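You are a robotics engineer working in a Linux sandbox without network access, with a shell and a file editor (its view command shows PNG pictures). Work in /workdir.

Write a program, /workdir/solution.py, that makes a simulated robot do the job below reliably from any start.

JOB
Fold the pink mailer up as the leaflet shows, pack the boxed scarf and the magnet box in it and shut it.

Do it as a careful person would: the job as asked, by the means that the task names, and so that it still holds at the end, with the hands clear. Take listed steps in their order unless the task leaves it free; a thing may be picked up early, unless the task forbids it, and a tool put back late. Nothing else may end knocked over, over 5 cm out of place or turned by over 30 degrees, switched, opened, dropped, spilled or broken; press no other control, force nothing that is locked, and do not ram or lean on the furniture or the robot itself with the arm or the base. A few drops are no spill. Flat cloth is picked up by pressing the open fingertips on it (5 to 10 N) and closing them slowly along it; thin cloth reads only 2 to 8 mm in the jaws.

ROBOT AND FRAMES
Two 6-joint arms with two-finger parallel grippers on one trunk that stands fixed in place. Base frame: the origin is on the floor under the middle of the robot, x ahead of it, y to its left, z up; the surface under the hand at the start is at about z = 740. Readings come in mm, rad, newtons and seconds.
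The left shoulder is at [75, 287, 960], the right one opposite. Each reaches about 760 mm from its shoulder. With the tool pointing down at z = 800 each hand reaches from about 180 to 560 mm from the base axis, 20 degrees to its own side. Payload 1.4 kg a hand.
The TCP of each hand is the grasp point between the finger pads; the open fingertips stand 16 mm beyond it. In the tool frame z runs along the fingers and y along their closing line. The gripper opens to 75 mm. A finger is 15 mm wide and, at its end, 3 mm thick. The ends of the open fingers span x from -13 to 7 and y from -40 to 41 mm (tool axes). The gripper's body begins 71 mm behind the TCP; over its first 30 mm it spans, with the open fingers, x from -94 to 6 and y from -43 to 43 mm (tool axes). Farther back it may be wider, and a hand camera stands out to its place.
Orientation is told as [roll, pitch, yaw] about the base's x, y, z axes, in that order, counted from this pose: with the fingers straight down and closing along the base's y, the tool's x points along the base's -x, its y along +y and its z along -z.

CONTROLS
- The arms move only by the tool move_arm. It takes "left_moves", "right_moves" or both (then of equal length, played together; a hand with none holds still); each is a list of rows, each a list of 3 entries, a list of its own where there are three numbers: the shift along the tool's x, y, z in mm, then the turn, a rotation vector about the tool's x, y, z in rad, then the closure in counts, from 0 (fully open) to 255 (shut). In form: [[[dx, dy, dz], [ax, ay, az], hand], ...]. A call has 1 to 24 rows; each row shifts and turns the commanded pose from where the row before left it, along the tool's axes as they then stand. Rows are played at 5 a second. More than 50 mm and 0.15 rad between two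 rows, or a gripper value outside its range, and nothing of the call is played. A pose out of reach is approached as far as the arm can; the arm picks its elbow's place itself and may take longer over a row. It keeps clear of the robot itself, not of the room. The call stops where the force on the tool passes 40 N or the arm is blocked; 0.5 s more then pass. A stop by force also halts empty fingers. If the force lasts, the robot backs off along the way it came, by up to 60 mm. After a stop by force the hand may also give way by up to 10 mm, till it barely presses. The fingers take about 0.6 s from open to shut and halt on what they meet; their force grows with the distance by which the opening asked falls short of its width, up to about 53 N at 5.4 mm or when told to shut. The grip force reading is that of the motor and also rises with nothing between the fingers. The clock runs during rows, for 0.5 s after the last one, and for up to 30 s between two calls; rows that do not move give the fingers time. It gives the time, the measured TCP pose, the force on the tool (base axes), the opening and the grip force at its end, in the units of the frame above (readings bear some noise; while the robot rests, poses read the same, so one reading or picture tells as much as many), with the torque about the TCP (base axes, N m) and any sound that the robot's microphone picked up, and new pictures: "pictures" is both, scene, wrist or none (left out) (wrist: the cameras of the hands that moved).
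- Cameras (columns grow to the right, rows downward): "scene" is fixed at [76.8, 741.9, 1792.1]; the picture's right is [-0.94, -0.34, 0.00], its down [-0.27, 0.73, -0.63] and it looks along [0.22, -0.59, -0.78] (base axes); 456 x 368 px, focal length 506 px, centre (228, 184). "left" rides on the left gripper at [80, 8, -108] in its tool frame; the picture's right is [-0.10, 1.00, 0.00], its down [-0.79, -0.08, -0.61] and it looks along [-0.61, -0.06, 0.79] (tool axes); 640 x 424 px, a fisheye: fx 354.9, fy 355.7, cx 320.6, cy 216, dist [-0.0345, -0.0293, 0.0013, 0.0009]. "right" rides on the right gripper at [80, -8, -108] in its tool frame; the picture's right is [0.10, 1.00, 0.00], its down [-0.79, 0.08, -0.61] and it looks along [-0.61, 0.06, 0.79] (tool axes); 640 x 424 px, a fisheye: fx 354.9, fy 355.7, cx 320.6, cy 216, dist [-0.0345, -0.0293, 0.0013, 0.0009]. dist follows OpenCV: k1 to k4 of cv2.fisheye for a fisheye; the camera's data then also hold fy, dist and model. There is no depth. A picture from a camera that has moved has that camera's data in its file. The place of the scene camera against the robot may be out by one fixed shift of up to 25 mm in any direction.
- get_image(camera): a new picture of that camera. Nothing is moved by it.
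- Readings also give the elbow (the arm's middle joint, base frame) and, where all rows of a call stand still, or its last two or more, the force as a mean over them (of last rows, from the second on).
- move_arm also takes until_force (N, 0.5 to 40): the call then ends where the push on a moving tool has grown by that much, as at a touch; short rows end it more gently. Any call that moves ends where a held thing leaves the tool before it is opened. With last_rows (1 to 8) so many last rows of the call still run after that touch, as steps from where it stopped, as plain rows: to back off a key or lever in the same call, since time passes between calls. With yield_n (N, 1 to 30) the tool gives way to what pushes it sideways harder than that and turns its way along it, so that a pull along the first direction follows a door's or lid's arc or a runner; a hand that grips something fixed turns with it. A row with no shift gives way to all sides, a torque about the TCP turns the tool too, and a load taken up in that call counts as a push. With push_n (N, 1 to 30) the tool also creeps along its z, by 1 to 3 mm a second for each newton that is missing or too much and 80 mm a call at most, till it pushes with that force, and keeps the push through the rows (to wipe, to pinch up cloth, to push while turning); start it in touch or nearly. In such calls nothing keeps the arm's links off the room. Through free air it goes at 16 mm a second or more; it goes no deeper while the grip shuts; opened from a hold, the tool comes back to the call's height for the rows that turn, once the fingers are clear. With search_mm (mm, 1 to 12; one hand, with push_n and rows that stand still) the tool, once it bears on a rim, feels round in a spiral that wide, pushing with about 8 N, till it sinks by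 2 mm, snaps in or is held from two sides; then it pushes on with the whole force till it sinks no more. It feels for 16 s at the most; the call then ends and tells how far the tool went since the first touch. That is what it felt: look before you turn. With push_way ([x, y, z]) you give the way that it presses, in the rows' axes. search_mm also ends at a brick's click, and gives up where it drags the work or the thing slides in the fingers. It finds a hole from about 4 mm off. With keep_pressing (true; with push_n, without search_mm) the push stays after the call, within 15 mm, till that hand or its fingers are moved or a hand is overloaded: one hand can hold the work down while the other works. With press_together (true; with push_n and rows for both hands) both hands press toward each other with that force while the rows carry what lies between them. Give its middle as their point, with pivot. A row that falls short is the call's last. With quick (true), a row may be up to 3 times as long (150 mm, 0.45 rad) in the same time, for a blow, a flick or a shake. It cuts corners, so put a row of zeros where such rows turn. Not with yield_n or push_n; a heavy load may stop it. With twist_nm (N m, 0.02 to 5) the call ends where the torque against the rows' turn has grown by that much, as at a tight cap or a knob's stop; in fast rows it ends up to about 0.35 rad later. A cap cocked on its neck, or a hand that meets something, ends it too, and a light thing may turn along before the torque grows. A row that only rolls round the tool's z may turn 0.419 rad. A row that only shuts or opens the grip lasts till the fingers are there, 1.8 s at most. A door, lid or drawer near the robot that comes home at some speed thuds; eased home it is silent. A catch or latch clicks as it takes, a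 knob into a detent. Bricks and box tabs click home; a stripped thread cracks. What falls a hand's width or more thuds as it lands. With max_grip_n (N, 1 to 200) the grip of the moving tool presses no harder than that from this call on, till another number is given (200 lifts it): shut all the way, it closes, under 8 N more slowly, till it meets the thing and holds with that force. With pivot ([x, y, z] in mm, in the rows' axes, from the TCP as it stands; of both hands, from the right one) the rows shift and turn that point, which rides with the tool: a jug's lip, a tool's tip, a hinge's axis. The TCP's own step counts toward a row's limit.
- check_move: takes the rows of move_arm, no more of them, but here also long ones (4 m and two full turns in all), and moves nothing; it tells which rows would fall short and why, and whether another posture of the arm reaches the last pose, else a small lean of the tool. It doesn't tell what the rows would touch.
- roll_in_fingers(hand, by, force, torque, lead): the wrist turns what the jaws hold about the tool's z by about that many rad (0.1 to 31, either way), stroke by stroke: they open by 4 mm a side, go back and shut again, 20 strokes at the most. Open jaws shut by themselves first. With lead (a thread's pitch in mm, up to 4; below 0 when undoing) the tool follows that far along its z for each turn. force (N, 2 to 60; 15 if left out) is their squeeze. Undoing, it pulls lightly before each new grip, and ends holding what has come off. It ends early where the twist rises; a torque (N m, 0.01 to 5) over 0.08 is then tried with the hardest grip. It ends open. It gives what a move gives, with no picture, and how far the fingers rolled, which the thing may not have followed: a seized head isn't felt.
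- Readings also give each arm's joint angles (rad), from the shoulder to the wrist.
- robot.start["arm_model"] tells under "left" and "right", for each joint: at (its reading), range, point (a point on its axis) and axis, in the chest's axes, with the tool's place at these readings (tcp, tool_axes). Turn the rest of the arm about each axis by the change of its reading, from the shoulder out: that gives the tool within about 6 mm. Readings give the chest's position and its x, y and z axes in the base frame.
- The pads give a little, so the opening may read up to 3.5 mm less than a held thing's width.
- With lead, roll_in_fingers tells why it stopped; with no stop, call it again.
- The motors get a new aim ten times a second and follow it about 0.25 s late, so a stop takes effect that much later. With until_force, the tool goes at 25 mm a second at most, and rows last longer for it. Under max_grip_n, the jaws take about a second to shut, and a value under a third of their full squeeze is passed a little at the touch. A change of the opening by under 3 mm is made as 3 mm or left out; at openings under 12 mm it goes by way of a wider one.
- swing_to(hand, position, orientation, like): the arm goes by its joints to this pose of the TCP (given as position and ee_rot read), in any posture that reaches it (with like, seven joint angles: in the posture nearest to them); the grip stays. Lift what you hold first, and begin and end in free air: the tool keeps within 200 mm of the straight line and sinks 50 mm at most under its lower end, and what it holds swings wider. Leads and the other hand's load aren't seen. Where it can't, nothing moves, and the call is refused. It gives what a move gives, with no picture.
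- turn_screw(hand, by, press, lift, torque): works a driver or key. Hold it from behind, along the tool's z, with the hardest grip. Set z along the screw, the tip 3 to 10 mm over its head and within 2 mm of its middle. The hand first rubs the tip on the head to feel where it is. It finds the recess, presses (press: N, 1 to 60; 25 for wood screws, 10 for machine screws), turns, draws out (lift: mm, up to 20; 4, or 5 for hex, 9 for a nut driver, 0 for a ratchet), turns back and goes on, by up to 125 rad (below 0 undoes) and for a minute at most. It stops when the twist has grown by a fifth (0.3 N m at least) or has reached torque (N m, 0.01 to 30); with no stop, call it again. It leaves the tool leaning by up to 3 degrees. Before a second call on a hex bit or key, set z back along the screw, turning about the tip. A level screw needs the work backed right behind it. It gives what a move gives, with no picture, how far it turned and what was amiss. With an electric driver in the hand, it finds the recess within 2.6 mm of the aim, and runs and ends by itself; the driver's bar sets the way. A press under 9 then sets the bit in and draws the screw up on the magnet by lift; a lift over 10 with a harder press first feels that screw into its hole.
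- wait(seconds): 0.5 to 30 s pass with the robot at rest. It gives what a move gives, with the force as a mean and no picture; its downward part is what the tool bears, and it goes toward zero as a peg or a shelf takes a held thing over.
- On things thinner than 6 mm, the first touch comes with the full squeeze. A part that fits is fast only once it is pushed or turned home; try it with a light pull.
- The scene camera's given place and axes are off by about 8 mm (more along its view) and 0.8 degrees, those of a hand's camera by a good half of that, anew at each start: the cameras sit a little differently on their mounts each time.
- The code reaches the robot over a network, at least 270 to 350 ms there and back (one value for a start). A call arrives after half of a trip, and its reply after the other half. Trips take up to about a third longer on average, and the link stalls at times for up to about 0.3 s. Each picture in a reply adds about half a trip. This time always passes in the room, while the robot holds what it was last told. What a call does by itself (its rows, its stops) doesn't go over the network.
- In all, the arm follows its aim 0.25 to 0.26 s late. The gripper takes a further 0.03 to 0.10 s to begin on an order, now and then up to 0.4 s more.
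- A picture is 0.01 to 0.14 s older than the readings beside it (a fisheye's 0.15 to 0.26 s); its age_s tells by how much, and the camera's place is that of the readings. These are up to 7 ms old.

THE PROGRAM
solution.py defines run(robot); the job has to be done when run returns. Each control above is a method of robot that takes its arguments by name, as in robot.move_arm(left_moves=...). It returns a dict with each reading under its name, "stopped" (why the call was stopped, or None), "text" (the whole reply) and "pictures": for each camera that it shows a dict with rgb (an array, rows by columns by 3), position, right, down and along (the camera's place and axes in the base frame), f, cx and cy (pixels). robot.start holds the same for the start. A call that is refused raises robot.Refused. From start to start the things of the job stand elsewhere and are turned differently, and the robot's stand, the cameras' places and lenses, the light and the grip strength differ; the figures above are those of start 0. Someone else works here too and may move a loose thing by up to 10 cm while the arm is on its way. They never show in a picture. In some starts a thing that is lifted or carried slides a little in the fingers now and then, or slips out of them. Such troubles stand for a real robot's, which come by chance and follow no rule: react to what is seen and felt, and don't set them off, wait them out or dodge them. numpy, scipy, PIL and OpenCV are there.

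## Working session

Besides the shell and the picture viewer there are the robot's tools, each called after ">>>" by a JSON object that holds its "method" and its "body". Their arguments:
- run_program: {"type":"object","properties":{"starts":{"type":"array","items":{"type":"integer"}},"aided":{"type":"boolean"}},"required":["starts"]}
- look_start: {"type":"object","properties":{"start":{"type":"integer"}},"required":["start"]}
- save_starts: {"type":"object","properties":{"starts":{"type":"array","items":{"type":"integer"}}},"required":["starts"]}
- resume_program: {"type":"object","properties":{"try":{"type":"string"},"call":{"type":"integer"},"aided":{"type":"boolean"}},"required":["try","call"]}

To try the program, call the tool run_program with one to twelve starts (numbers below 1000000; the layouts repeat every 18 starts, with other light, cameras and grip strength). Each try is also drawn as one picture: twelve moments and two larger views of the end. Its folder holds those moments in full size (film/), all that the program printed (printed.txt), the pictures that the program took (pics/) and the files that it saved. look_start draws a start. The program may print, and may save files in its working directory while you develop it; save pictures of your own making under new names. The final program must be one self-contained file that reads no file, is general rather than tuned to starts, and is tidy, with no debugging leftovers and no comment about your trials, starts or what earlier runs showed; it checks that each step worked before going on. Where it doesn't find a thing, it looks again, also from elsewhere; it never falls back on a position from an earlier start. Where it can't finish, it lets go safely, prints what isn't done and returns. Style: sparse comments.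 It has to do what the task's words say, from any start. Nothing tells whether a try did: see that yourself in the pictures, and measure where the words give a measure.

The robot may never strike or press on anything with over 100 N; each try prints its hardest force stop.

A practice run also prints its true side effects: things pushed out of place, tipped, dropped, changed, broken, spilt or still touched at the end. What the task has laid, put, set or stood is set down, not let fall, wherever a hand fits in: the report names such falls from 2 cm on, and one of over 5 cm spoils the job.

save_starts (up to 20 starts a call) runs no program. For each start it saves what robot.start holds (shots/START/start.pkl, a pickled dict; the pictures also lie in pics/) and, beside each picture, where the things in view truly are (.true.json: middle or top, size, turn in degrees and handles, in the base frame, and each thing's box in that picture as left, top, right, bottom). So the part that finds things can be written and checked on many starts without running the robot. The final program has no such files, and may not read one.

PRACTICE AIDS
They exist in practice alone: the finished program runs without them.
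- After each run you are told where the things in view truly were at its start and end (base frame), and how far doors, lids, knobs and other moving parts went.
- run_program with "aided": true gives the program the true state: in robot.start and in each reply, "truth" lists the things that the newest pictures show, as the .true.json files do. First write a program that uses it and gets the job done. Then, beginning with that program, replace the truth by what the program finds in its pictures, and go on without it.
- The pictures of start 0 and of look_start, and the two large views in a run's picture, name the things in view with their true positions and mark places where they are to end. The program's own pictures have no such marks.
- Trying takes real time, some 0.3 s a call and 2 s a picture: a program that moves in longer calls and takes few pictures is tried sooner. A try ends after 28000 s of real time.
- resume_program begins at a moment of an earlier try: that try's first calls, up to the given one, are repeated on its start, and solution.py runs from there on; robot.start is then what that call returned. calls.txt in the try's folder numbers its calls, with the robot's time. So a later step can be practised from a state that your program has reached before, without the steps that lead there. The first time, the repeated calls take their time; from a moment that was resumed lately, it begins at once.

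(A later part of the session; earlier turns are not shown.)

```bash
cd /workdir && cat dev/job.py
```

```text
WORK_X = 408
CARRY_LEAN = 12


def span(a, b, step):
    return np.linspace(a, b, 1 + max(1, math.ceil(abs(b - a) / step)))


def along(table, t):
    """The columns of a table of rows, interpolated at t on its first column."""
    table = np.array(table, float)
    return [np.interp(t, table[:, 0], column) for column in table.T[1:]]


def wall_axes(end, wall, ear=0):
    """Up a wall (end: -1 front, 1 back), out along its ear, and the ear's inward normal."""
    (c, s), (C, S) = cs(wall), cs(ear)
    inward, side = vec(-end * s, 0, c), vec(0, 1, 0)
    return vec(end * c, 0, s), C * side + S * inward, C * inward - S * side


def ear_point(end, wall, ear, up, out, off=0):
    u, d, n = wall_axes(end, wall, ear)
    return vec(WALL_X * end, EAR_Y, CARD / 2) + up * u + out * d - off * n


def ear_pinch(end, table, wall, camera_up=False, opening=0):
    """The tool on an ear; the table's rows are wall angle, ear angle, slant of the fingers, up and out."""
    ear, slant, up, out = along(table, wall)
    u, d, _ = wall_axes(end, wall, ear)
    c, s = cs(slant)
    return tool(ear_point(end, wall, ear, up, out), -(c * d + s * u), (c * u - s * d) * (1 if camera_up else -1),
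                TIP + [0, max(0, opening / 2 - 2), 0])


BACK_ARC = [(0, 42, -5, 38, 23), (20, 42, 10, 38, 23), (58, 38, 28, 38, 24), (80, 15, 29, 39, 24),
            (100, -15, 29, 39, 24), (130, -24, 29, 39, 24), (158, -35, 29, 39, 24)]
FRONT_LIFT = [(0, 42, 0, 38, 16), (30, 42, 18, 39, 16), (70, 28, 42, 41, 16), (95, 12, 46, 42, 16)]
FRONT_ARC = [(50, 20, 32, 38, 14), (70, 15, 32, 38, 14), (95, -10, 32, 38, 14), (130, -22, 32, 38, 14),
             (165, -38, 32, 37, 14)]
EAR_LIFT = [(6, 0), (14, 1), (24, 5), (32, 9.5), (38, 15)]
SIDE_LIFT = [(6, 0), (14, 0), (34, -2), (48, 2), (58, 8), (70, 16), (82, 27)]
# ear angle, then the tool's ahead, inward and camera bearing
SWEEP = {-1: [(-25, 25, 34, 247), (20, 25, 27, 245), (60, 20, 26, 243), (100, 10, 26, 240), (150, -11, 28, 249)],
         1: [(-50, -2, 28, 208), (20, -2, 30, 232), (50, 13, 36, 240), (100, 25, 42, 243), (150, 35, 44, 246)]}
# the inner fingertip's x, y and z, the tool's ahead and inward lean and the opening
RAISE = [(-13, 199, 7, 27, 38, 0), (-13, 192, 20, 27, 38, 0), (-13, 181, 41, 27, 38, 0), (-13, 163, 63, 27, 38, 14),
         (-13, 141, 79, 27, 36, 40), (-13, 119, 89, 27, 34, 64), (-13, 96, 94, 27, 32, 64), (-13, 76, 91, 27, 32, 64)]
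ROLL = [(-13, 62, 83, 27, 32, 64), (-13, 53, 71, 27, 30, 64), (-13, 50, 57, 27, 24, 62), (-13, 53, 44, 27, 16, 54),
        (-13, 60, 32, 27, 12, 42), (-9, 62, 21, 30, 6, 36), (-6, 65, 13, 31, 0, 30)]
PINCH = [(-6, 70, 15, 31, 0, 22), (-6, 75, 17, 31, 0, 14), (-6, 80, 19, 31, 0, 8), (-6, 84, 19, 31, 0, 0)]
WALL, EAR = {-1: 'front', 1: 'back'}, {-1: 'fear', 1: 'bear'}
ITEMS = {'boxed scarf': (120, 54, 18), 'magnet box': (72, 46, 16)}


def astride(x, y, z, ahead=27, inward=0, opening=0):
    return pose((x, y, z), ahead, inward, 180, TIP - [0, opening / 2, 0])


def flap(name, back, lid, angle):
    """A flap of the lid as a frame: origin on its crease, x along the lid, y outward, z into the box."""
    F = fold({'back': back, 'lid': lid, name: angle})[name]
    origin = {'wingL': (115.3, WING_Y), 'tuck': (219.7, 0), 'lid': (115.3, 0)}[name]
    return F @ frame(p=[*origin, CARD / 2])


def flap_pinch(F, x, y, slant):
    c, s = cs(slant)
    return F @ tool((x, y, 0), vec(-c, -s, 0), vec(-s, c, 0))


class Job(Rig):
    def survey(self):
        self.mailer = frame(p=(WORK_X, 0, TABLE))
        views = [View(picture) for picture in self.robot.start['pictures'].values()]
        move, _ = seek([Shade(view, inv(self.mailer) @ view.pose) for view in views], self.angles, 210, (-24, 0, 24))
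        self.mailer = self.mailer @ move
        self.calibrate()

    def calibrate(self):
        over = pose((-30, 110, 110), 10, 15, 180)
        shots = {arm: [] for arm in self.arms}
        for opening in (75, 0):
            self.go({arm: [over] for arm in self.arms}, opening=opening, still=4)
            for arm in self.arms:
                shots[arm].append((self.picture(arm), arm.opening))
        for arm in self.arms:
            arm.lens = find_lens(arm.s, shots[arm])
            self.look(arm)

    def park(self, *arms):
        self.go({arm: [pose((-50, 220, 130), 10, 20, 150)] for arm in arms}, still=1)
        for arm in arms:
            arm.resync()

    def inspect(self, arm, *mishaps):
        """Look at the whole mailer from above one side; failing that, from elsewhere and for any fold."""
        for point, camera in (((0, 190, 120), 170), ((-40, 210, 170), 160), ((-70, 150, 190), 185)):
            arm.go(pose(point, 5, 30, camera), still=1)
            arm.resync()
            if self.look(arm, *mishaps):
                return
            self.spread, self.drift = {c: max(spread, 20) for c, spread in self.spread.items()}, 40
        raise Trouble('the mailer is not to be seen')

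    def hold(self, arm, x, y, ahead, inward, camera, force=20, short=0):
        """Press the floor down; short keeps the wrist in front of the upright lid on the way there."""
        def at(z, short=0):
            return pose((x - short, y, z), ahead, inward, camera)
        arm.go(shifted(at(105, short), (-15, 40, 0)), at(80, short), at(20, short), at(20), opening=0, still=2)
        self.look(arm)
        arm.settle(at(9), tries=1, near=2)
        for less in (0, 3, 6):
            arm.press(5, rows=4)
            if arm.press(force - less, rows=6, keep_pressing=True):
                return
        raise Trouble('the mailer could not be held down')

    def unhold(self, arm):
        arm.rise(20)
        T = arm.pose()
        arm.go(shifted(T, (-10, 10, 70)), shifted(T, (-25, 90, 95)))
        self.park(arm)

    def pry(self, arm, x, edge, lift, ahead, preload, opening, **expected):
        """Lift a flap off the table by the friction of one finger pad on its cut edge; lift has rows of up, inward."""
        def at(gap, z):
            return pose((x, edge + gap, z), ahead, 7, 188, vec(7, opening / 2, 14.5))
        arm.go(at(25, 85), at(16, 60), at(14, 20), opening=opening, still=2)
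        self.look(arm)
        arm.settle(at(8, 10), near=2)
        arm.go(at(7, 3), step=5)
        arm.press(7, rows=7)
        self.note(arm, 'down', False)
        arm.press(3, by=(0, apply(at(-preload, 0), TIP)[1] - arm.tip()[1], 0), rows=6)
        self.note(arm, 'preloaded', False)
        inward, top = self.mailer[:3, 1] * -arm.s, lift[-1][0]
        path = [shifted(arm.aim, inward * along(lift, up)[0] + UP * up) for up in span(6, top, 3.5)]
        self.play({arm: [(T, arm.grip) for T in path + path[-1:]]})
        self.note(arm, 'pried')
        arm.sag = np.zeros(6)
        arm.go(at(14, top + 2), still=1)
        arm.level(0)
        arm.expect(**expected)
        self.look(arm)

    def pry_ear(self, arm, end):
        for preload in (15, 21, 27, 21):
            if arm.angle(EAR[end]) > 10:
                return
            self.pry(arm, end * 80, 134.5, EAR_LIFT, 18 if end > 0 else 5, preload, 75, **{EAR[end]: (12, 9)})
        if arm.angle(EAR[end]) < 10:
            raise Trouble('an ear would not lift off the table')

    def scoop_ear(self, arm, end, at):
        """Pinch an ear of a wall that lies flat, one finger sliding in under it."""
        self.pry_ear(arm, end)
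        T = at(0, 36)
        arm.go(shifted(T, (0, 62, 40)), opening=36)
        arm.settle(shifted(T, (0, 45, -3)), 1)
        self.look(arm)
        low = UP * (4 - apply(T, TIP + [0, 16, 0])[2])
        arm.settle(shifted(T, low + (0, 36, 0)), 1)
        arm.go(shifted(T, low + (0, 12, 0)), shifted(T, (0, -2, -1)), step=8, still=1)
        arm.go(*[at(0, o) for o in (29, 22, 15, 8)], opening=(29, 22, 15, 8), still=1)
        arm.set_grip(0, rows=4, max_grip_n=25)
        self.note(arm, 'grip')

    def pinch_ear(self, arm, T):
        arm.go(shifted(T, -T[:3, 2] * 70), opening=34)
        arm.settle(shifted(T, -T[:3, 2] * 45), 1)
        self.look(arm)
        arm.go(T, step=10, still=1)
        arm.set_grip(0, rows=4, max_grip_n=200)
        self.note(arm, 'grip')

    def turn(self, arm, at, *stops):
        """Carry the pinched ear round through these wall angles; False as soon as the fingers are empty."""
        for a, b in zip(stops, stops[1:]):
            if arm.opening > 1:
                arm.go(*[at(t) for t in span(a, b, 4)[1:]], still=1)
                self.note(arm, f'turn {b}', False)
        return arm.opening > 1

    def let_go(self, arm, end, wall, ear):
        """wall, ear: the angles that they should spring back to."""
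        held, T, self.drift = arm.opening > 1, arm.pose(), 15
        arm.set_grip(26, max_grip_n=200)
        arm.go(shifted(T, -T[:3, 2] * 50 + (0, 10, 5)), still=1)
        arm.expect(**{WALL[end]: (wall, 10) if held else (40, 25), EAR[end]: (ear, 10 if held else 20)})
        self.look(arm)
        arm.go(shifted(T, -T[:3, 2] * 70 + (-15, 35, 20)))

    def push_blank(self, end, x):
        """Both hands push on the side panels' edges at this end till the mailer's middle is at x, square."""
        def at(gap, z):
            return pose((end * (49.7 + gap), 186, z), 0, 33, 90)
        self.go({arm: [shifted(at(12, 70), (0, 25, 0)), at(12, 16)] for arm in self.arms}, opening=0, still=2)
        for arm in self.arms:
            self.look(arm)
            arm.settle(at(12, 5), tries=1, near=2)
        goal = frame(p=[x, self.mailer[1, 3], TABLE])
        way = {arm: goal @ arm.own(at(1.5, 0)) for arm in self.arms}
        self.press({arm: np.zeros(3) for arm in self.arms}, 2, rows=4)
        for gain in (1, 1.2):
            by = {arm: (apply(way[arm], TIP) - apply(arm.in_base(), TIP)) * [gain, 0, 0] for arm in self.arms}
            self.press(by, 2, rows=3 + int(max(abs(b[0]) for b in by.values()) / 8))
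        self.press({arm: vec(end * 16, 0, 0) for arm in self.arms}, 1, rows=3)
        self.mailer = goal
        for arm in self.arms:
            arm.rise(15)
        self.go({arm: [shifted(at(15, 70), (0, 25, 0))] for arm in self.arms}, still=1)
        for arm in self.arms:
            self.look(arm)

    def square(self, slack=12, nearer_only=False):
        x, yaw = self.mailer[0, 3], math.degrees(math.asin(self.mailer[1, 0]))
        ahead = 186 * abs(cs(yaw)[1])
        if x > WORK_X + slack or abs(yaw) > slack / 2.4:
            self.push_blank(1, min(WORK_X, x - ahead))
        if self.mailer[0, 3] < WORK_X - slack and not nearer_only:
            self.push_blank(-1, WORK_X)

    def back_wall(self, arm):
        """Fold the wall far past upright and keep it there a while, so that it stays up."""
        def at(wall, opening=0):
            tilt, yaw = along([(60, 0, 0), (80, 2, 0), (105, 2, 0), (125, 0, 4), (155, 0, 12)], wall)
            return frame(rz(yaw) @ rx(tilt), UP * 1.5 * tilt) @ ear_pinch(1, BACK_ARC, wall, False, opening)
        for _ in range(4):
            self.park(arm)
            self.hold(arm.other, -8, 42, 18, 20, 90)
            start = self.angles['back'] if self.angles['back'] > 20 else 0
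            if start:
                self.pinch_ear(arm, at(start))
            else:
                self.scoop_ear(arm, 1, at)
            if self.turn(arm, at, start, max(start, 40), max(start, 65)):
                arm.set_grip(0, max_grip_n=200)
            held = self.turn(arm, at, max(start, 65), 92)
            self.unhold(arm.other)
            if held:
                self.mailer = frame(p=[WORK_X, self.mailer[1, 3], TABLE])
                arm.go(at(100), step=10)
            if self.turn(arm, at, 100, 140, 162):
                self.robot.wait(seconds=10)
            self.turn(arm, at, 162, 97)
            arm.expect(wing=(-10, 12), tuck=(5, 12), front=(2, 5))
            arm.other.expect(bear=(-15, 10))
            self.let_go(arm, 1, 89, -10)
            self.park(*self.arms)
            self.square()
            if self.angles['back'] > 68:
                return
        raise Trouble('the back wall would not stay up')

    def front_wall(self, arm):
        """Lift the wall with one grip on its ear, then fold it far past upright with another."""
        def lifting(wall, opening=0):
            return ear_pinch(-1, FRONT_LIFT, wall, True, opening)

        def over(wall):
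            return ear_pinch(-1, FRONT_ARC, wall)
        self.hold(arm.other, 14, 52, 5, 25, 76, short=58)
        for _ in range(6):
            if self.angles['front'] < 22:
                self.scoop_ear(arm, -1, lifting)
                self.turn(arm, lifting, 0, 60, 96, 65)
                self.let_go(arm, -1, 40, 15)
            else:
                start = max(self.angles['front'], 50)
                arm.go(pose((-90, 170, 110), 10, 35, 150))
                self.pinch_ear(arm, over(start))
                if self.turn(arm, over, start, 120, 157):
                    self.robot.wait(seconds=10)
                self.turn(arm, over, 157, 97)
                arm.other.expect(fear=(-20, 10))
                self.let_go(arm, -1, 89, -10)
            if self.angles['front'] > 72:
                self.park(arm)
                self.unhold(arm.other)
                return self.square(slack=24)
        raise Trouble('the front wall would not stay up')

    def hold_floor(self, arm):
        self.hold(arm, -14, 51, 9, 23, 91)

    def sweep_ear(self, arm, end, last):
        def at(angle):
            lean = along([(0, self.angles[WALL[end]]), (40, 86), (100, 86), (160, 78)], angle)[0]
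            return pose(ear_point(end, lean, angle, 19, 32, 4.5), *along(SWEEP[end], angle))
        first = min(arm.angle(EAR[end]), 20) - 30
        wide = shifted(at(first), (end * 8, 42, 8))
        arm.go(pose((end * 25, 190, 110), 5, 28, 240), shifted(wide, (0, 20, 55)), wide, opening=0, still=2)
        self.look(arm)
        arm.settle(shifted(at(first), (end * 6, 26, 0)), tries=1, near=3)
        arm.go(*[at(t) for t in span(first, last, 10)], step=12, still=1)
        if last > 150:
            arm.settle(at(last), near=2.5)
            self.robot.wait(seconds=4)
        self.note(arm, 'swept')
        arm.go(*[at(a) for a in span(last, 60, 14)[1:]])
        arm.go(shifted(at(60), (0, 45, 30)), shifted(at(60), (-10 * end, 65, 75)))
        arm.expect(**{EAR[end]: (70, 27), WALL[end]: (80, 7)})

    def nudge(self, arm, end):
        """Push a wall upright from outside, the back one by the lid's wing."""
        def at(angle):
            if end < 0:
                return pose(ear_point(-1, angle, 0, 42, -12, 4.5), 22, 25, 245)
            F = fold({**self.angles, 'back': angle, 'wingL': arm.angle('wing')})
            return pose(apply(F['wingL'], [176, 113, -3]), -3, 42, 95)
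        first = self.angles['back'] - 10 if end > 0 else self.angles['front'] - 22
        arm.go(pose((0, 200, 140), 5, 30, 170), shifted(at(first), (0, 55, 35)), at(first), opening=0, still=1)
        arm.go(*[at(a) for a in span(first, 97, 6)], step=10, still=1)
        self.note(arm, 'nudged', False)
< truncated lines 318-359 >
...ct(outer=(85, 7), top=(33, 9), inner=(6, 4))
            self.look(arm, dict(outer=55, top=65), dict(outer=16, top=75), dict(outer=0, top=10))
            if arm.angle('outer') > 68:
                return
            arm.go(shifted(arm.pose(), (-10, 35, 55)), step=15)
            arm.expect(outer=(arm.angle('outer') * .4, 12), top=(arm.angle('top') * .5, 14), inner=(2, 4))
        raise Trouble('a side wall would not rise')

    def fold_side(self, arm):
        """Roll the inner wall over the ears, squeeze its tabs over their slots and press them home from the ridge."""
        self.raise_side(arm)
        self.heard = ''
        for _ in range(3):
            self.follow(arm, ROLL)
            self.follow(arm, PINCH, 2)
            arm.set_grip(0, rows=3)
            self.note(arm, 'pinched', False)
            if 6 < arm.opening < 13:
                self.mailer = self.mailer @ frame(p=(0, arm.s * (arm.tip()[1] - 84.7), 0))
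            self.leave_wall(arm)
            arm.expect(outer=(90, 1), top=(72, 4), inner=(108, 4), fear=(90, 1), bear=(90, 1))
            self.drift = 8
            self.land_on_ridge(arm, -28, 82, 17, 5, 2)
            for force in (11, 17, 22, 26, 30):
                arm.press(force, rows=4)
                self.note(arm, f'pressed {force}', False)
                if self.heard.count('click') > 1:
                    break
            arm.rise(18)
            if self.heard.count('click') > 1:
                return arm.expect(top=(90, 3), inner=(90, 3), front=(89, 2), back=(89, 2))
            self.follow(arm, RAISE[-1:])
        raise Trouble('a side wall did not latch')

    def land_on_ridge(self, arm, x, y, ahead, inward, opening=0):
        def at(z):
            return pose((x, y, z), ahead, inward, 180)
        arm.go(at(82), opening=opening, still=2)
        self.look(arm)
        arm.settle(at(72))
        arm.press(5, rows=5)
        self.note(arm, 'landed', False)

    def take_wall(self, arm, z):
        def at(z):
            return astride(-12, 84.7, z)
        for _ in range(3):
            arm.go(at(84), opening=34, still=2)
            self.look(arm)
            arm.settle(at(76), 1)
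            arm.go(at(z), step=15, still=1)
            arm.set_grip(0, rows=4, max_grip_n=200)
            self.note(arm, 'wall held')
            if 6 < arm.opening < 14:
                return
            self.leave_wall(arm)
        raise Trouble('a side wall could not be gripped')

    def hold_wall(self, arm):
        """Hold the box down by a finished side wall."""
        self.take_wall(arm, 32)
        for force in (6, 12):
            arm.press(force, rows=3)
        arm.press(17, rows=3, keep_pressing=True)
        self.note(arm, 'holding', False)

    def leave_wall(self, arm):
        arm.set_grip(28, rows=3, max_grip_n=200)
        arm.rise(24)
        T = arm.pose()
        arm.go(shifted(T, (-8, 0, 80 - apply(T, TIP)[2])), step=15, still=1)

    def lean_lid(self, arm):
        """Bend the lid back, to make room for the wrists over the box."""
        def at(lid):
            return pose(apply(flap('lid', 86, 0, lid), (80, 58, 3)), 46, 12, 170)
        arm.go(*[at(a) for a in span(25, -44, 6)], opening=0, step=12, still=3)
        self.note(arm, 'lid leant')
        arm.go(at(-15), at(20), astride(-12, 85, 90, 31))
        arm.expect(lid=(-17, 9), back=(86, 3))

    def find(self, arm, name, around, reach):
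        """The top of an item within reach of a point of the base frame, or None."""
        view = self.picture(arm)
        hidden = gripper_mask(view, arm.lens, arm.opening)
        U, quality = spot(view, arm.in_base() @ arm.lens, hidden, ITEMS[name], around, reach)
        return U if quality > .42 else None

    def search(self, name):
        arms = self.arms if name == 'boxed scarf' else self.arms[::-1]
        for x, y, camera in ((-95, 300, 180), (-30, 400, 130), (-120, 170, 180)):
            for arm in arms:
                arm.go(pose((x, y, 220), 15, 5, camera), opening=75, still=2)
                U = self.find(arm, name, apply(self.mailer, (30, 270 * arm.s, ITEMS[name][2])), 280)
                if U is not None:
                    return U
                self.park(arm)
        raise Trouble(f'the {name} is nowhere to be seen')

    def pick(self, name):
        """Grip an item across its width and lift it a little; gives the arm, or None."""
        _, width, height = ITEMS[name]
        U = self.search(name)
        arm = self.left if apply(inv(self.mailer), U[:3, 3])[1] > 0 else self.right

        def at(up, out=0):
            V = arm.own(inv(self.mailer) @ U)
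            bearing = (math.degrees(math.atan2(V[1, 0], V[0, 0])) - 35) % 180 + 35
            return frame(rz(bearing - 90), V[:3, 3]) @ pose((0, out, up - height), 0, CARRY_LEAN, 90)
        for up, out in ((105, 25), (44, 0), (44, 0), (44, 0), (44, 0)):
            arm.settle(at(up, out), 1, near=4, opening=75)
            before, U = U, self.find(arm, name, vec(*U[:2, 3], TABLE + height), 130)
            if U is None or not out and np.linalg.norm(U[:2, 3] - before[:2, 3]) < 9:
                break
        if U is not None:
            arm.settle(at(30), 1)
            arm.go(at(4), step=9, still=2)
            arm.set_grip(0, rows=4, max_grip_n=30)
            self.note(arm, 'gripped')
            if abs(arm.opening - width) < 5:
                arm.go(at(20), step=10, still=1)
                if abs(arm.opening - width) < 5:
                    return arm
            arm.set_grip(75, max_grip_n=200)
        arm.rise(70)
        return None

    def place(self, arm, name, level):
        _, width, height = ITEMS[name]

        def at(up, y=0):
            return pose((2, y, up), 4, CARRY_LEAN, 90)
        if arm.tip()[1] > 200:
            arm.go(at(22, 200))
        arm.go(at(82, 185), at(82), still=2)
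        self.look(arm)
        arm.settle(at(78), 1)
        if abs(arm.opening - width) < 5:
            arm.go(at(level + 9), step=14, still=1)
            arm.press(4, rows=5)
            self.note(arm, 'down')
        arm.set_grip(width + 7, rows=3, max_grip_n=200)
        arm.rise(12)
        arm.go(at(78), step=15, still=1)
        self.look(arm)
        packed = self.lies_inside(arm, name, level + height)
        arm.go(at(100, 150))
        self.park(arm)
        return packed

    def lies_inside(self, arm, name, top):
        """Whether the middle of the box shows the colour of this item's top."""
        view = self.picture(arm)
        points = np.mgrid[-15:16:5, -24:25:6, top:top + 1].reshape(3, -1).T
        at = view.project(apply(inv(arm.in_base() @ arm.lens) @ self.mailer, points)).astype('float32')
        rgb = cv2.remap(view.rgb.astype('float32'), at[None, :, 0], at[None, :, 1], cv2.INTER_LINEAR)[0]
        bluish = rgb[:, 2] > 1.1 * rgb[:, 0]
        share = np.mean(bluish if name == 'boxed scarf' else ~bluish & (rgb[:, 1] > .84 * rgb[:, 0]))
        print('   inside', share, np.median(rgb, 0))
        return share > .55

    def pack(self, name, level):
        for _ in range(5):
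            arm = self.pick(name)
            if arm and self.place(arm, name, level):
                return
        raise Trouble(f'the {name} could not be packed')

    def centre(self):
        """Slide the box by one wall to where both hands reach its lid well."""
        arm = self.left if self.mailer[1, 3] > 0 else self.right
        arm.go(astride(-25, 125, 115))
        self.take_wall(arm, 46)
        for self.mailer in between(self.mailer, frame(p=[WORK_X, 0, TABLE]), 70):
            arm.go(astride(-12, 85, 46), step=12)
        arm.settle(astride(-12, 85, 46), 1)
        self.drift = 15
        self.leave_wall(arm)
        for arm in (arm, arm.other):
            self.inspect(arm)
            self.park(arm)

    def fold_wings(self):
        def at(back, lid, wing):
            return flap_pinch(flap('wingL', back, lid, wing), 62, 30, 48)

        def first(arm, share=0, away=0):
            """The jaws round a wing, this share of the way from how it leans now to upright."""
            now, upright = vec(self.angles['back'], self.angles['lid'], arm.angle('wing')), vec(89, -4, 0)
            R = at(88, -3, max(arm.angle('wing'), -5))[:3, :3]
            return frame(R, at(*now + share * (upright - now))[:3, 3] - R[:, 2] * away + UP * LIFT * share)
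        self.go({arm: [first(arm, 0, 75), first(arm, 0, 50)] for arm in self.arms}, opening=50, still=2)
        for arm in self.arms:
            self.look(arm)
        self.go({arm: [first(arm)] for arm in self.arms}, step=12, still=1)
        self.go({arm: [first(arm, t) for t in np.linspace(0, 1, 11)] for arm in self.arms}, opening=np.linspace(24, 0, 11), still=2,
                max_grip_n=25)
        self.note(self.left, 'clamped')
        for a, b in ((0, 50), (50, 85), (85, 45)):
            self.go({arm: [at(89, np.interp(w, (0, 50), (-4, 8)), w) for w in span(a, b, 6)] for arm in self.arms}, still=1)
            self.note(self.left, f'wings {b}')
        T = at(89, 8, 45)
        self.set_grips(30, max_grip_n=200)
        self.go({arm: [shifted(T, -T[:3, 2] * 55)] for arm in self.arms}, step=15, still=1)
        for arm in self.arms:
            arm.expect(wing=(42, 16), lid=(-3, 9), back=(88, 3))
        for arm in self.arms:
            self.look(arm)

    def crease_wings(self):
        """Swing each wing in with the near finger and squeeze it flat against the lid, which the far finger backs."""
        def at(wing, away=0):
            c, s = cs(wing)
            opening = 30 * s + np.interp(wing, (100, 170), (12, 2))
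            inward = np.interp(wing, (45, 90, 170), (0, WIN, 2))
            T = tool((72, WING_Y + 30 * c - inward + away, 30 * s + 1), vec(-cs(SLOT)[0], -cs(SLOT)[1], 0), vec(-1, 1, 0),
                     TIP - [0, opening / 2, 0])
            return flap('lid', self.angles['back'], 0, self.angles['lid']) @ T, opening
        self.go({arm: [at(45, 60)[0], at(45, 40)[0]] for arm in self.arms}, opening=at(45)[1], still=2)
        for arm in self.arms:
            self.look(arm)
        for arm in self.arms:
            arm.settle(at(45, 22)[0], 1)
        for a, b in ((45, 100), (100, 170)):
            poses, openings = zip(*[at(w) for w in span(a, b, 8)])
            self.go({arm: poses for arm in self.arms}, opening=openings, step=10, still=2)
            self.note(self.left, f'creased {b}')
        self.robot.wait(seconds=3)
        poses, openings = zip(*[at(w) for w in span(170, 125, 12)])
        self.go({arm: poses for arm in self.arms}, opening=openings)
        self.go({arm: [at(90, 22)[0], at(90, 60)[0]] for arm in self.arms}, opening=at(90)[1], step=12, still=1)
        for arm in self.arms:
            arm.expect(wing=(90, 20), lid=(self.angles["lid"], 6))
        for arm in self.arms:
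            self.look(arm)
        self.park(*self.arms)

    def fold_tuck(self, arm):
        self.hold_ridge(arm.other, -12, 16)

        def at(lid, tuck):
            return flap_pinch(flap('tuck', self.angles['back'], lid, tuck), 24, 40, 35)
        T = at(self.angles['lid'], self.angles['tuck'])
        arm.go(shifted(T, -T[:3, 2] * 60 + (0, 40, -10)), shifted(T, -T[:3, 2] * 55), opening=50, still=2)
        self.look(arm)
        lid, first = self.angles['lid'], self.angles['tuck']
        arm.go(at(lid, first), step=12, still=1)
        arm.set_grip(0, rows=4, max_grip_n=200)
        arm.go(*[at(np.interp(t, (first, 60), (lid, -8)), t) for t in span(first, TUCK_FOLD, 6)], still=2)
        self.note(arm, 'tuck')
        arm.go(*[at(np.interp(t, (50, 90), (3, -8)), t) for t in span(TUCK_FOLD, 50, 6)], still=1)
        T = at(3, 50)
        arm.set_grip(36)
        arm.go(shifted(T, -T[:3, 2] * 55), step=15, still=1)
        arm.expect(tuck=(45, 18), lid=(3, 8))
        self.look(arm)

    def hold_ridge(self, arm, x, ahead):
        """One fingertip presses on a side wall's ridge and the other hooks over its outer edge."""
        arm.go(pose((x - 10, 150, 100), ahead, 24, 180), opening=9)
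        self.land_on_ridge(arm, x, 90, ahead, 24, 9)
        arm.press(11, rows=3)
        arm.press(RIDGE, rows=4, keep_pressing=True)
        self.note(arm, 'ridge')

    def leave_ridge(self, arm):
        arm.rise(15)
        arm.go(shifted(arm.pose(), (-15, 50, 25)))
        self.park(arm)

    def tuck_in(self, arm):
        """Push the tuck flap in with the near finger and bring the lid down with the far one."""

        def near(point, opening=75, ahead=AHEAD):
            return pose(point, ahead, 18, 90, TIP - [0, opening / 2, 0])

        def on_tuck(lid, tuck):
            return apply(flap('tuck', 89, lid, tuck), (REACH, 22, -1.5))
        lid = self.angles['lid'] + self.angles['back'] - 89
        P = on_tuck(lid, self.angles['tuck'])
        arm.go(near(P + (0, 90, 50)), near(P + UP * 25), opening=75, still=2)
        self.look(arm)
        lid, first = self.angles['lid'] + self.angles['back'] - 89, self.angles['tuck']
        arm.settle(near(on_tuck(lid, first) + UP * 6), 1)
        arm.go(*[near(on_tuck(a, first)) for a in span(lid, LOW, 4)], step=8)
        self.note(arm, 'landed')
        arm.go(*[near(on_tuck(LOW, t) + (OVER * (t - first) / (SQUEEZE - first), 0, 0)) for t in span(first, SQUEEZE, 8)], step=8, still=2)
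        self.note(arm, 'pushed')
        for rows in (SQUEEZE_PATH[:2], SQUEEZE_PATH[2:4], SQUEEZE_PATH[4:]):
            arm.go(*[near((x, 22, z), *rest) for x, z, *rest in rows], opening=[row[2] for row in rows], step=5, still=1)
            self.note(arm, 'lowered')
        arm.go(near((-90, 22, 64), 68, 3), opening=68, step=5)
        arm.press(10, rows=8)
        self.note(arm, 'home')
        self.robot.wait(seconds=10)
        arm.rise(20)
        arm.go(near((-85, 30, 125), 66, 3), near((-80, 60, 140)), still=1)
        arm.expect(lid=(86, 8), tuck=(90, 8), back=(89, 3), front=(85, 4))
        self.look(arm, dict(lid=65, tuck=75), dict(lid=42, tuck=64))
        self.inspect(arm)
        self.park(arm)
        self.leave_ridge(arm.other)

    def shut_lid(self, arm):
        def at(z):
            return pose((-36, 12, z), 10, 10, 180)
        top = apply(flap('lid', 89, 0, self.angles['lid'] + self.angles['back'] - 89), (LID_L, 0, 0))[2]
        arm.go(at(top + 25), opening=40, still=2)
        self.look(arm)
        arm.go(at(66), step=6)
        arm.press(10, rows=8)
        self.note(arm, 'pressed')
        self.robot.wait(seconds=10)
        arm.rise(20)
        arm.go(shifted(at(120), (-20, 20, 0)), still=1)
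        arm.expect(lid=(88, 6), tuck=(90, 8))
        self.look(arm, dict(lid=65, tuck=75), dict(lid=42, tuck=64))
        self.inspect(arm)
        self.park(arm)


VEE, SQUEEZE, TUCK_FOLD, RIDGE, AHEAD, REACH, LOW, OVER, DOWN = 44, 118, 104, 18, 24, 38, 50, 9, 28
SQUEEZE_PATH = [(-29, 88, 60, 24), (-35, 82, 48, 24), (-40, 73, 44, 24), (-44, 61, 43, 24), (-54, 64, 48, 15), (-70, 67, 58, 7), (-82, 70, 66, 3)]
SLOT, WIN, LIFT = 56, 8, 2
```

```bash
cd /workdir && sed -n 315,362p dev/job.py && cat dev/rig.py
```

```text
        arm.go(pose((0, 200, 140), 5, 30, 170), shifted(at(first), (0, 55, 35)), at(first), opening=0, still=1)
        arm.go(*[at(a) for a in span(first, 97, 6)], step=10, still=1)
        self.note(arm, 'nudged', False)
        arm.go(*[at(a) for a in span(97, 68, 6)], shifted(at(68), (0, 55, 35)), step=15)
        arm.expect(**{WALL[end]: (87, 6)})

    def fold_ears(self, arm, upright=0, square=85):
        """Get one side's ears in at right angles, and the front and back walls at least this upright."""
        swept = []
        for tries in range(12):
            self.inspect(arm)
            ears = [end for end in EAR if arm.angle(EAR[end]) < square - swept.count(end)]
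            walls = [end for end in ears[:1] or WALL if self.angles[WALL[end]] < (76 if ears else upright) - tries / 2]
            if walls:
                self.nudge(arm, walls[0])
            elif ears:
                lightly = arm.angle(EAR[ears[0]]) > 60 and ears[0] not in swept
                self.sweep_ear(arm, ears[0], 135 if lightly else 160)
                swept.append(ears[0])
            else:
                return
        raise Trouble('the ears would not stay folded in')

    def lift_side(self, arm):
        for preload in (21, 25, 21, 29, 25, 18, 29, 25, 0):
            if 2 * arm.angle('outer') + arm.angle('top') + arm.angle('inner') > 6:
                return
            if preload:
                self.pry(arm, -6, 214.7, SIDE_LIFT, 22, preload, 56, outer=(0, 2), top=(9, 7), inner=(0, 2))
        raise Trouble('a side would not lift off the table')

    def follow(self, arm, rows, step=10):
        arm.go(*[astride(*row) for row in rows], opening=[row[-1] for row in rows], step=step, still=1)
        self.note(arm, 'roll', False)

    def raise_side(self, arm):
        """One finger slides under the side and pushes it up against the ears."""
        for square in (85, 89, 91, 91):
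            self.fold_ears(arm, 84, square)
            self.lift_side(arm)
            arm.go(astride(-13, 238, 60, 27, 25), astride(-13, 232, 16, 27, 38), opening=0, still=2)
            self.look(arm)
            arm.settle(astride(-13, 224, 7, 27, 38), 1)
            self.follow(arm, RAISE)
            arm.expect(outer=(85, 7), top=(33, 9), inner=(6, 4))
            self.look(arm, dict(outer=55, top=65), dict(outer=16, top=75), dict(outer=0, top=10))
            if arm.angle('outer') > 68:
                return


TIP = vec(3, 0, 14.5)
UP = vec(0, 0, 1)
STIFFNESS = vec(300, 300, 300, 33, 20, 13) * 1000
TRUNK = vec(-60, -430, 835), vec(175, 430, 890)
MIRROR = np.diag([1.0, -1.0, 1.0, 1.0])
WANDER = np.array([dict(front=2, back=2, tuck=3, fear=2.5, bear=2.5, wing=4).get(c.rstrip('LR'), 1) for c in CREASES])


class Trouble(Exception):
    pass


def cs(deg):
    return math.cos(math.radians(deg)), math.sin(math.radians(deg))


def tool(point, z, x, at=TIP):
    z = unit(z)
    x = unit(x - z * (z @ x))
    R = np.c_[x, np.cross(z, x), z]
    return frame(R, np.asarray(point, float) - R @ at)


def pose(point, ahead, inward, camera, at=TIP):
    """The tool with its point `at` here, the fingers tipped ahead and inward, the camera on this bearing."""
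    z = vec(math.tan(math.radians(ahead)), -math.tan(math.radians(inward)), -1)
    return tool(point, z, vec(*cs(camera), 0), at)


def shifted(T, by):
    return frame(T[:3, :3], T[:3, 3] + by)


def between(A, B, step, turn=0.12):
    w, d = rv(A[:3, :3].T @ B[:3, :3]), B[:3, 3] - A[:3, 3]
    n = max(1, math.ceil(np.linalg.norm(d) / step), math.ceil(np.linalg.norm(w) / turn))
    return [frame(A[:3, :3] @ rm(w * k / n), A[:3, 3] + d * k / n) for k in range(1, n + 1)]


def closure(opening):
    return int(round(255 * (1 - min(max(opening, 0), 75) / 75)))


class Arm:
    """Poses are in the mailer's frame, mirrored for the right arm so that +y is the arm's own side."""

    def __init__(self, rig, name):
        self.rig, self.name, self.s = rig, name, SIDE[name]
        self.offset = np.zeros(6)
        self.sag = np.zeros(6)
        self.brace = np.zeros(3)
        self.holding = 0
        self.lens = None
        self.seen = False
        self.aim = self.read()
        self.grip = closure(self.opening)

    @property
    def opening(self):
        return self.rig.last[self.name + '_opening']

    @property
    def other(self):
        return self.rig.right if self.s > 0 else self.rig.left

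    def crease(self, name):
        return name if name in PANELS else part(name, self.s)

    def angle(self, name):
        return self.rig.angles[self.crease(name)]

    def expect(self, **creases):
        """Note where a move should have left these creases: an angle and its spread for each."""
        for name, (angle, spread) in creases.items():
            self.rig.angles[self.crease(name)], self.rig.spread[self.crease(name)] = angle, spread

    def own(self, T):
        return T if self.s > 0 else MIRROR @ T @ MIRROR

    def read(self):
        last = self.rig.last
        return frame(Rot.from_euler('xyz', last[self.name + '_ee_rot']).as_matrix() @ R0, last[self.name + '_position'])

    def q(self):
        return joints(self.name, self.read())[0]

    def in_base(self):
        return links(self.name, self.q() + self.offset)[-1]

    def pose(self):
        return self.own(inv(self.rig.mailer) @ self.in_base())

    def tip(self, at=TIP):
        return apply(self.pose(), at)

    def solve(self, T):
        return joints(self.name, self.rig.mailer @ self.own(T))[0] - self.offset

    def slack(self, T):
        U = self.rig.mailer @ self.own(T)
        V = links(self.name, self.solve(T))[-1]
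        camera = apply(V, [80, 8 * self.s, -117])
        gap = np.linalg.norm(camera - np.clip(camera, *TRUNK)) - 40
        return min(joints(self.name, U)[1], joints(self.name, V)[1], gap / 150)

    def within_reach(self, T):
        """T itself, or T leaned a little about the fingertip where the arm would pass a limit or meet the trunk."""
        tip = apply(T, TIP)

        def lean(w):
            return frame(rm(w), tip - rm(w) @ tip) @ T
        for _ in range(40):
            slack = self.slack(T)
            if slack > 0.015:
                return T
            T = lean(0.018 * unit([self.slack(lean(w)) - slack + 1e-9 for w in np.eye(3) * .004]))
        raise Trouble(f'the {self.name} arm does not reach {tip.round()}')

    def route(self, poses, step):
        out, A, self.brace = [], self.aim, np.zeros(3)
        for T in map(self.within_reach, poses):
            q = np.clip(self.solve(T) + self.sag, LIMITS[:, 0] + .01, LIMITS[:, 1] - .01)
            B = links(self.name, q)[-1]
            leg = between(A, B, step)
            if min(joints(self.name, U)[1] for U in leg) < 0:
                q0, leg = joints(self.name, A)[0], [A]
                for t in np.linspace(0, 1, 2 + int(abs(q - q0).max() / .08))[1:]:
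                    leg += between(leg[-1], links(self.name, q0 + t * (q - q0))[-1], step)
                leg = leg[1:]
            out.append(leg)
            A = B
        return out

    def go(self, *poses, **how):
        return self.rig.go({self: poses}, **how)

    def settle(self, T, tries=2, near=1.2, **how):
        """Come to rest at T, making up for sag and friction."""
        T = self.within_reach(T)
        self.go(T, still=2, **how)
        for _ in range(tries):
            if np.linalg.norm(self.tip() - apply(T, TIP)) < near:
                break
            self.sag = np.clip(self.sag + 0.9 * (self.solve(T) - self.q()), -.06, .06)
            self.go(T, still=2)

    def set_grip(self, opening, rows=2, **how):
        self.grip = closure(opening)
        return self.rig.play({self: [(self.aim, self.grip)] * rows}, **how)

    def press(self, force, by=(0, 0, 0), rows=6, **how):
        """Push on what lies below with this force while sliding by so much, braced against the joints' give."""
        q = self.q()
        J = np.array([apply(links(self.name, q + d)[-1] - links(self.name, q)[-1], TIP) for d in np.eye(6) * .001]) * 1000
        before, self.brace = self.brace, J[:, 2] / STIFFNESS @ J * [-.7, -.7, 0] * max(force - 5, 0)
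        by = self.rig.mailer[:3, :3] @ (vec(1, self.s, 1) * by) + self.brace - before
        done = self.rig.press({self: by}, force, rows, **how)
        self.holding = force if done and 'keep_pressing' in how else 0
        return done

    def level(self, by):
        """Pressing lets the robot's own aim creep down; take its height from the readings again."""
        self.aim = shifted(self.aim, UP * (self.read()[2, 3] + by - self.aim[2, 3]))

    def resync(self):
        """At rest in free air the hand is where it was told, unless a stop has reset the robot's own aim."""
        gap = inv(self.aim) @ self.read()
        self.rig.gap(self, gap)
        if np.linalg.norm(rv(gap[:3, :3])) > .03 or np.linalg.norm(gap[:3, 3]) > 9:
            self.aim, self.sag = self.read(), np.zeros(6)

    def rise(self, by):
        self.sag, start = np.zeros(6), self.read()[2, 3]
        for _ in range(4):
            path, self.brace = between(self.aim, shifted(self.aim, UP * by - self.brace), 12), np.zeros(3)
            self.rig.play({self: [(T, self.grip) for T in path + path[-1:]]})
            if self.read()[2, 3] > start + 5:
                break
        self.level(1)


class Rig:
    def __init__(self, robot):
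        self.robot, self.last = robot, robot.start
        self.mailer = np.eye(4)
        self.angles = dict.fromkeys(CREASES, 0.0)
        self.spread = dict.fromkeys(CREASES, 1.0)
        self.left, self.right = Arm(self, 'left'), Arm(self, 'right')
        self.arms = (self.left, self.right)
        self.heard = ''
        self.drift = 2

    def go(self, targets, step=30, opening=None, still=0, **how):
        """Take each arm through its poses; opening is one number or one for each pose."""
        legs = {arm: arm.route(poses, step) for arm, poses in targets.items()}
        paths = {}
        for arm, route in legs.items():
            grips = [arm.grip] * len(route) if opening is None else \
                [closure(o) for o in np.broadcast_to(opening, len(route))]
            paths[arm], before = [], arm.grip
            for leg, grip in zip(route, grips):
                paths[arm] += [(T, round(before + (grip - before) * (k + 1) / len(leg))) for k, T in enumerate(leg)]
                before = grip
        n = max(map(len, paths.values())) + still
        return self.play({arm: p + p[-1:] * (n - len(p)) for arm, p in paths.items()}, **how)

    def set_grips(self, opening, rows=3, **how):
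        return self.play({arm: [(arm.aim, closure(opening))] * rows for arm in self.arms}, **how)

    def press(self, shifts, force, rows, **how):
        self.drift = 12
        way = sum(arm.in_base()[:3, :3].T @ -UP for arm in shifts) / len(shifts)
        paths = {arm: [(shifted(arm.aim, by * (k + 1) / rows), arm.grip) for k in range(rows)]
                 for arm, by in shifts.items()}
        return self.play(paths, push_n=force, push_way=unit(way).tolist(), **how)

    def play(self, paths, **how):
        """Send the rows; False if the robot cut them short."""
        n, first = len(next(iter(paths.values()))), 0
        while first < n:
            rows = {}
            for arm, path in paths.items():
                rows[arm.name + '_moves'] = moves = []
                for T, grip in path[first:first + 24]:
                    T = between(arm.aim, T, 48, .145)[0]
                    d = inv(arm.aim) @ T
                    moves.append([d[:3, 3].tolist(), rv(d[:3, :3]).tolist(), int(grip)])
                    arm.aim, arm.grip = T, grip
            self.last = self.robot.move_arm(**rows, pictures='none', **how)
            text = self.last['text']
            self.heard += ' '.join(line for line in text.split('\n') if line.startswith(('heard', 'sound')))
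            short = bool(self.last['stopped']) or 'out of reach' in text or 'would meet' in text
            for arm in paths:
                arm.holding = 0
                if short:
                    arm.aim, arm.brace = arm.read(), np.zeros(3)
                elif 'push_n' in how:
                    arm.level(-how['push_n'] / 3)
            slipped = re.search(r'stopped in row (\d+).*left the tool', text)
            for arm in self.arms:
                if arm.holding and self.last['stopped']:
                    force, arm.aim, arm.brace = arm.holding, arm.read(), np.zeros(3)
                    arm.press(force / 2, rows=3)
                    arm.press(force, rows=4, keep_pressing=True)
            if short and not slipped:
                return False
            first += int(slipped[1]) if slipped else 24
        return True

    def picture(self, arm):
        return View(self.robot.get_image(camera=arm.name)['pictures'][arm.name])

    def look(self, arm, *mishaps):
        """Bring the mailer's place and folds up to date; mishaps are other angles that the creases may stand at."""
        view, spread = self.picture(arm), vec(*self.spread.values())
        spread = np.minimum(np.hypot(spread, WANDER), np.maximum(spread, 4 * WANDER))
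        camera, hidden = inv(self.mailer) @ arm.in_base() @ arm.lens, gripper_mask(view, arm.lens, arm.opening)
        guesses = [{**self.angles, **{arm.crease(c): angle for c, angle in m.items()}} for m in ({}, *mishaps)]
        loose = max(self.drift, 5 if arm.seen else 15)
        fit, self.angles = max(((perceive(view, hidden, camera, vec(*guess.values()), loose, spread), guess)
                                for guess in guesses), key=lambda pair: pair[0]['score'])
        found = fit['hits'].sum() > max(25, .45 * fit['shown'].sum())
        if found:
            self.fuse(arm, fit['camera'] @ inv(arm.lens))
            self.angles, spread = dict(zip(CREASES, fit['angles'])), np.minimum(spread, 2 * fit['doubt'])
        self.spread, self.fit = dict(zip(CREASES, spread)), fit
        return found

    def fuse(self, arm, hand):
        """Share what a picture told of the hand's place between the mailer's place and the arm's offsets."""
        M, q = self.mailer, arm.q()
        if arm.seen:
            self.drift = max(self.drift, np.linalg.norm((M @ hand - arm.in_base())[:2, 3]) - 6)
        loose = np.radians(vec(.3, .5, .5, .9, .9, .9) if arm.seen else vec(2, 2, 2, 3, 3, 3))

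        def place(x):
            return M @ frame(rz(x[2]), [x[0], x[1], 0])

        def misfit(x):
            offset = joints(arm.name, place(x) @ hand)[0] - q
            return np.r_[(offset - arm.offset) / loose, offset / .08, x / (self.drift * vec(1, 1, .35))]

        self.mailer = place(least_squares(misfit, np.zeros(3), diff_step=None).x)
        arm.offset = joints(arm.name, self.mailer @ hand)[0] - q
        arm.seen, self.drift = True, 3
```

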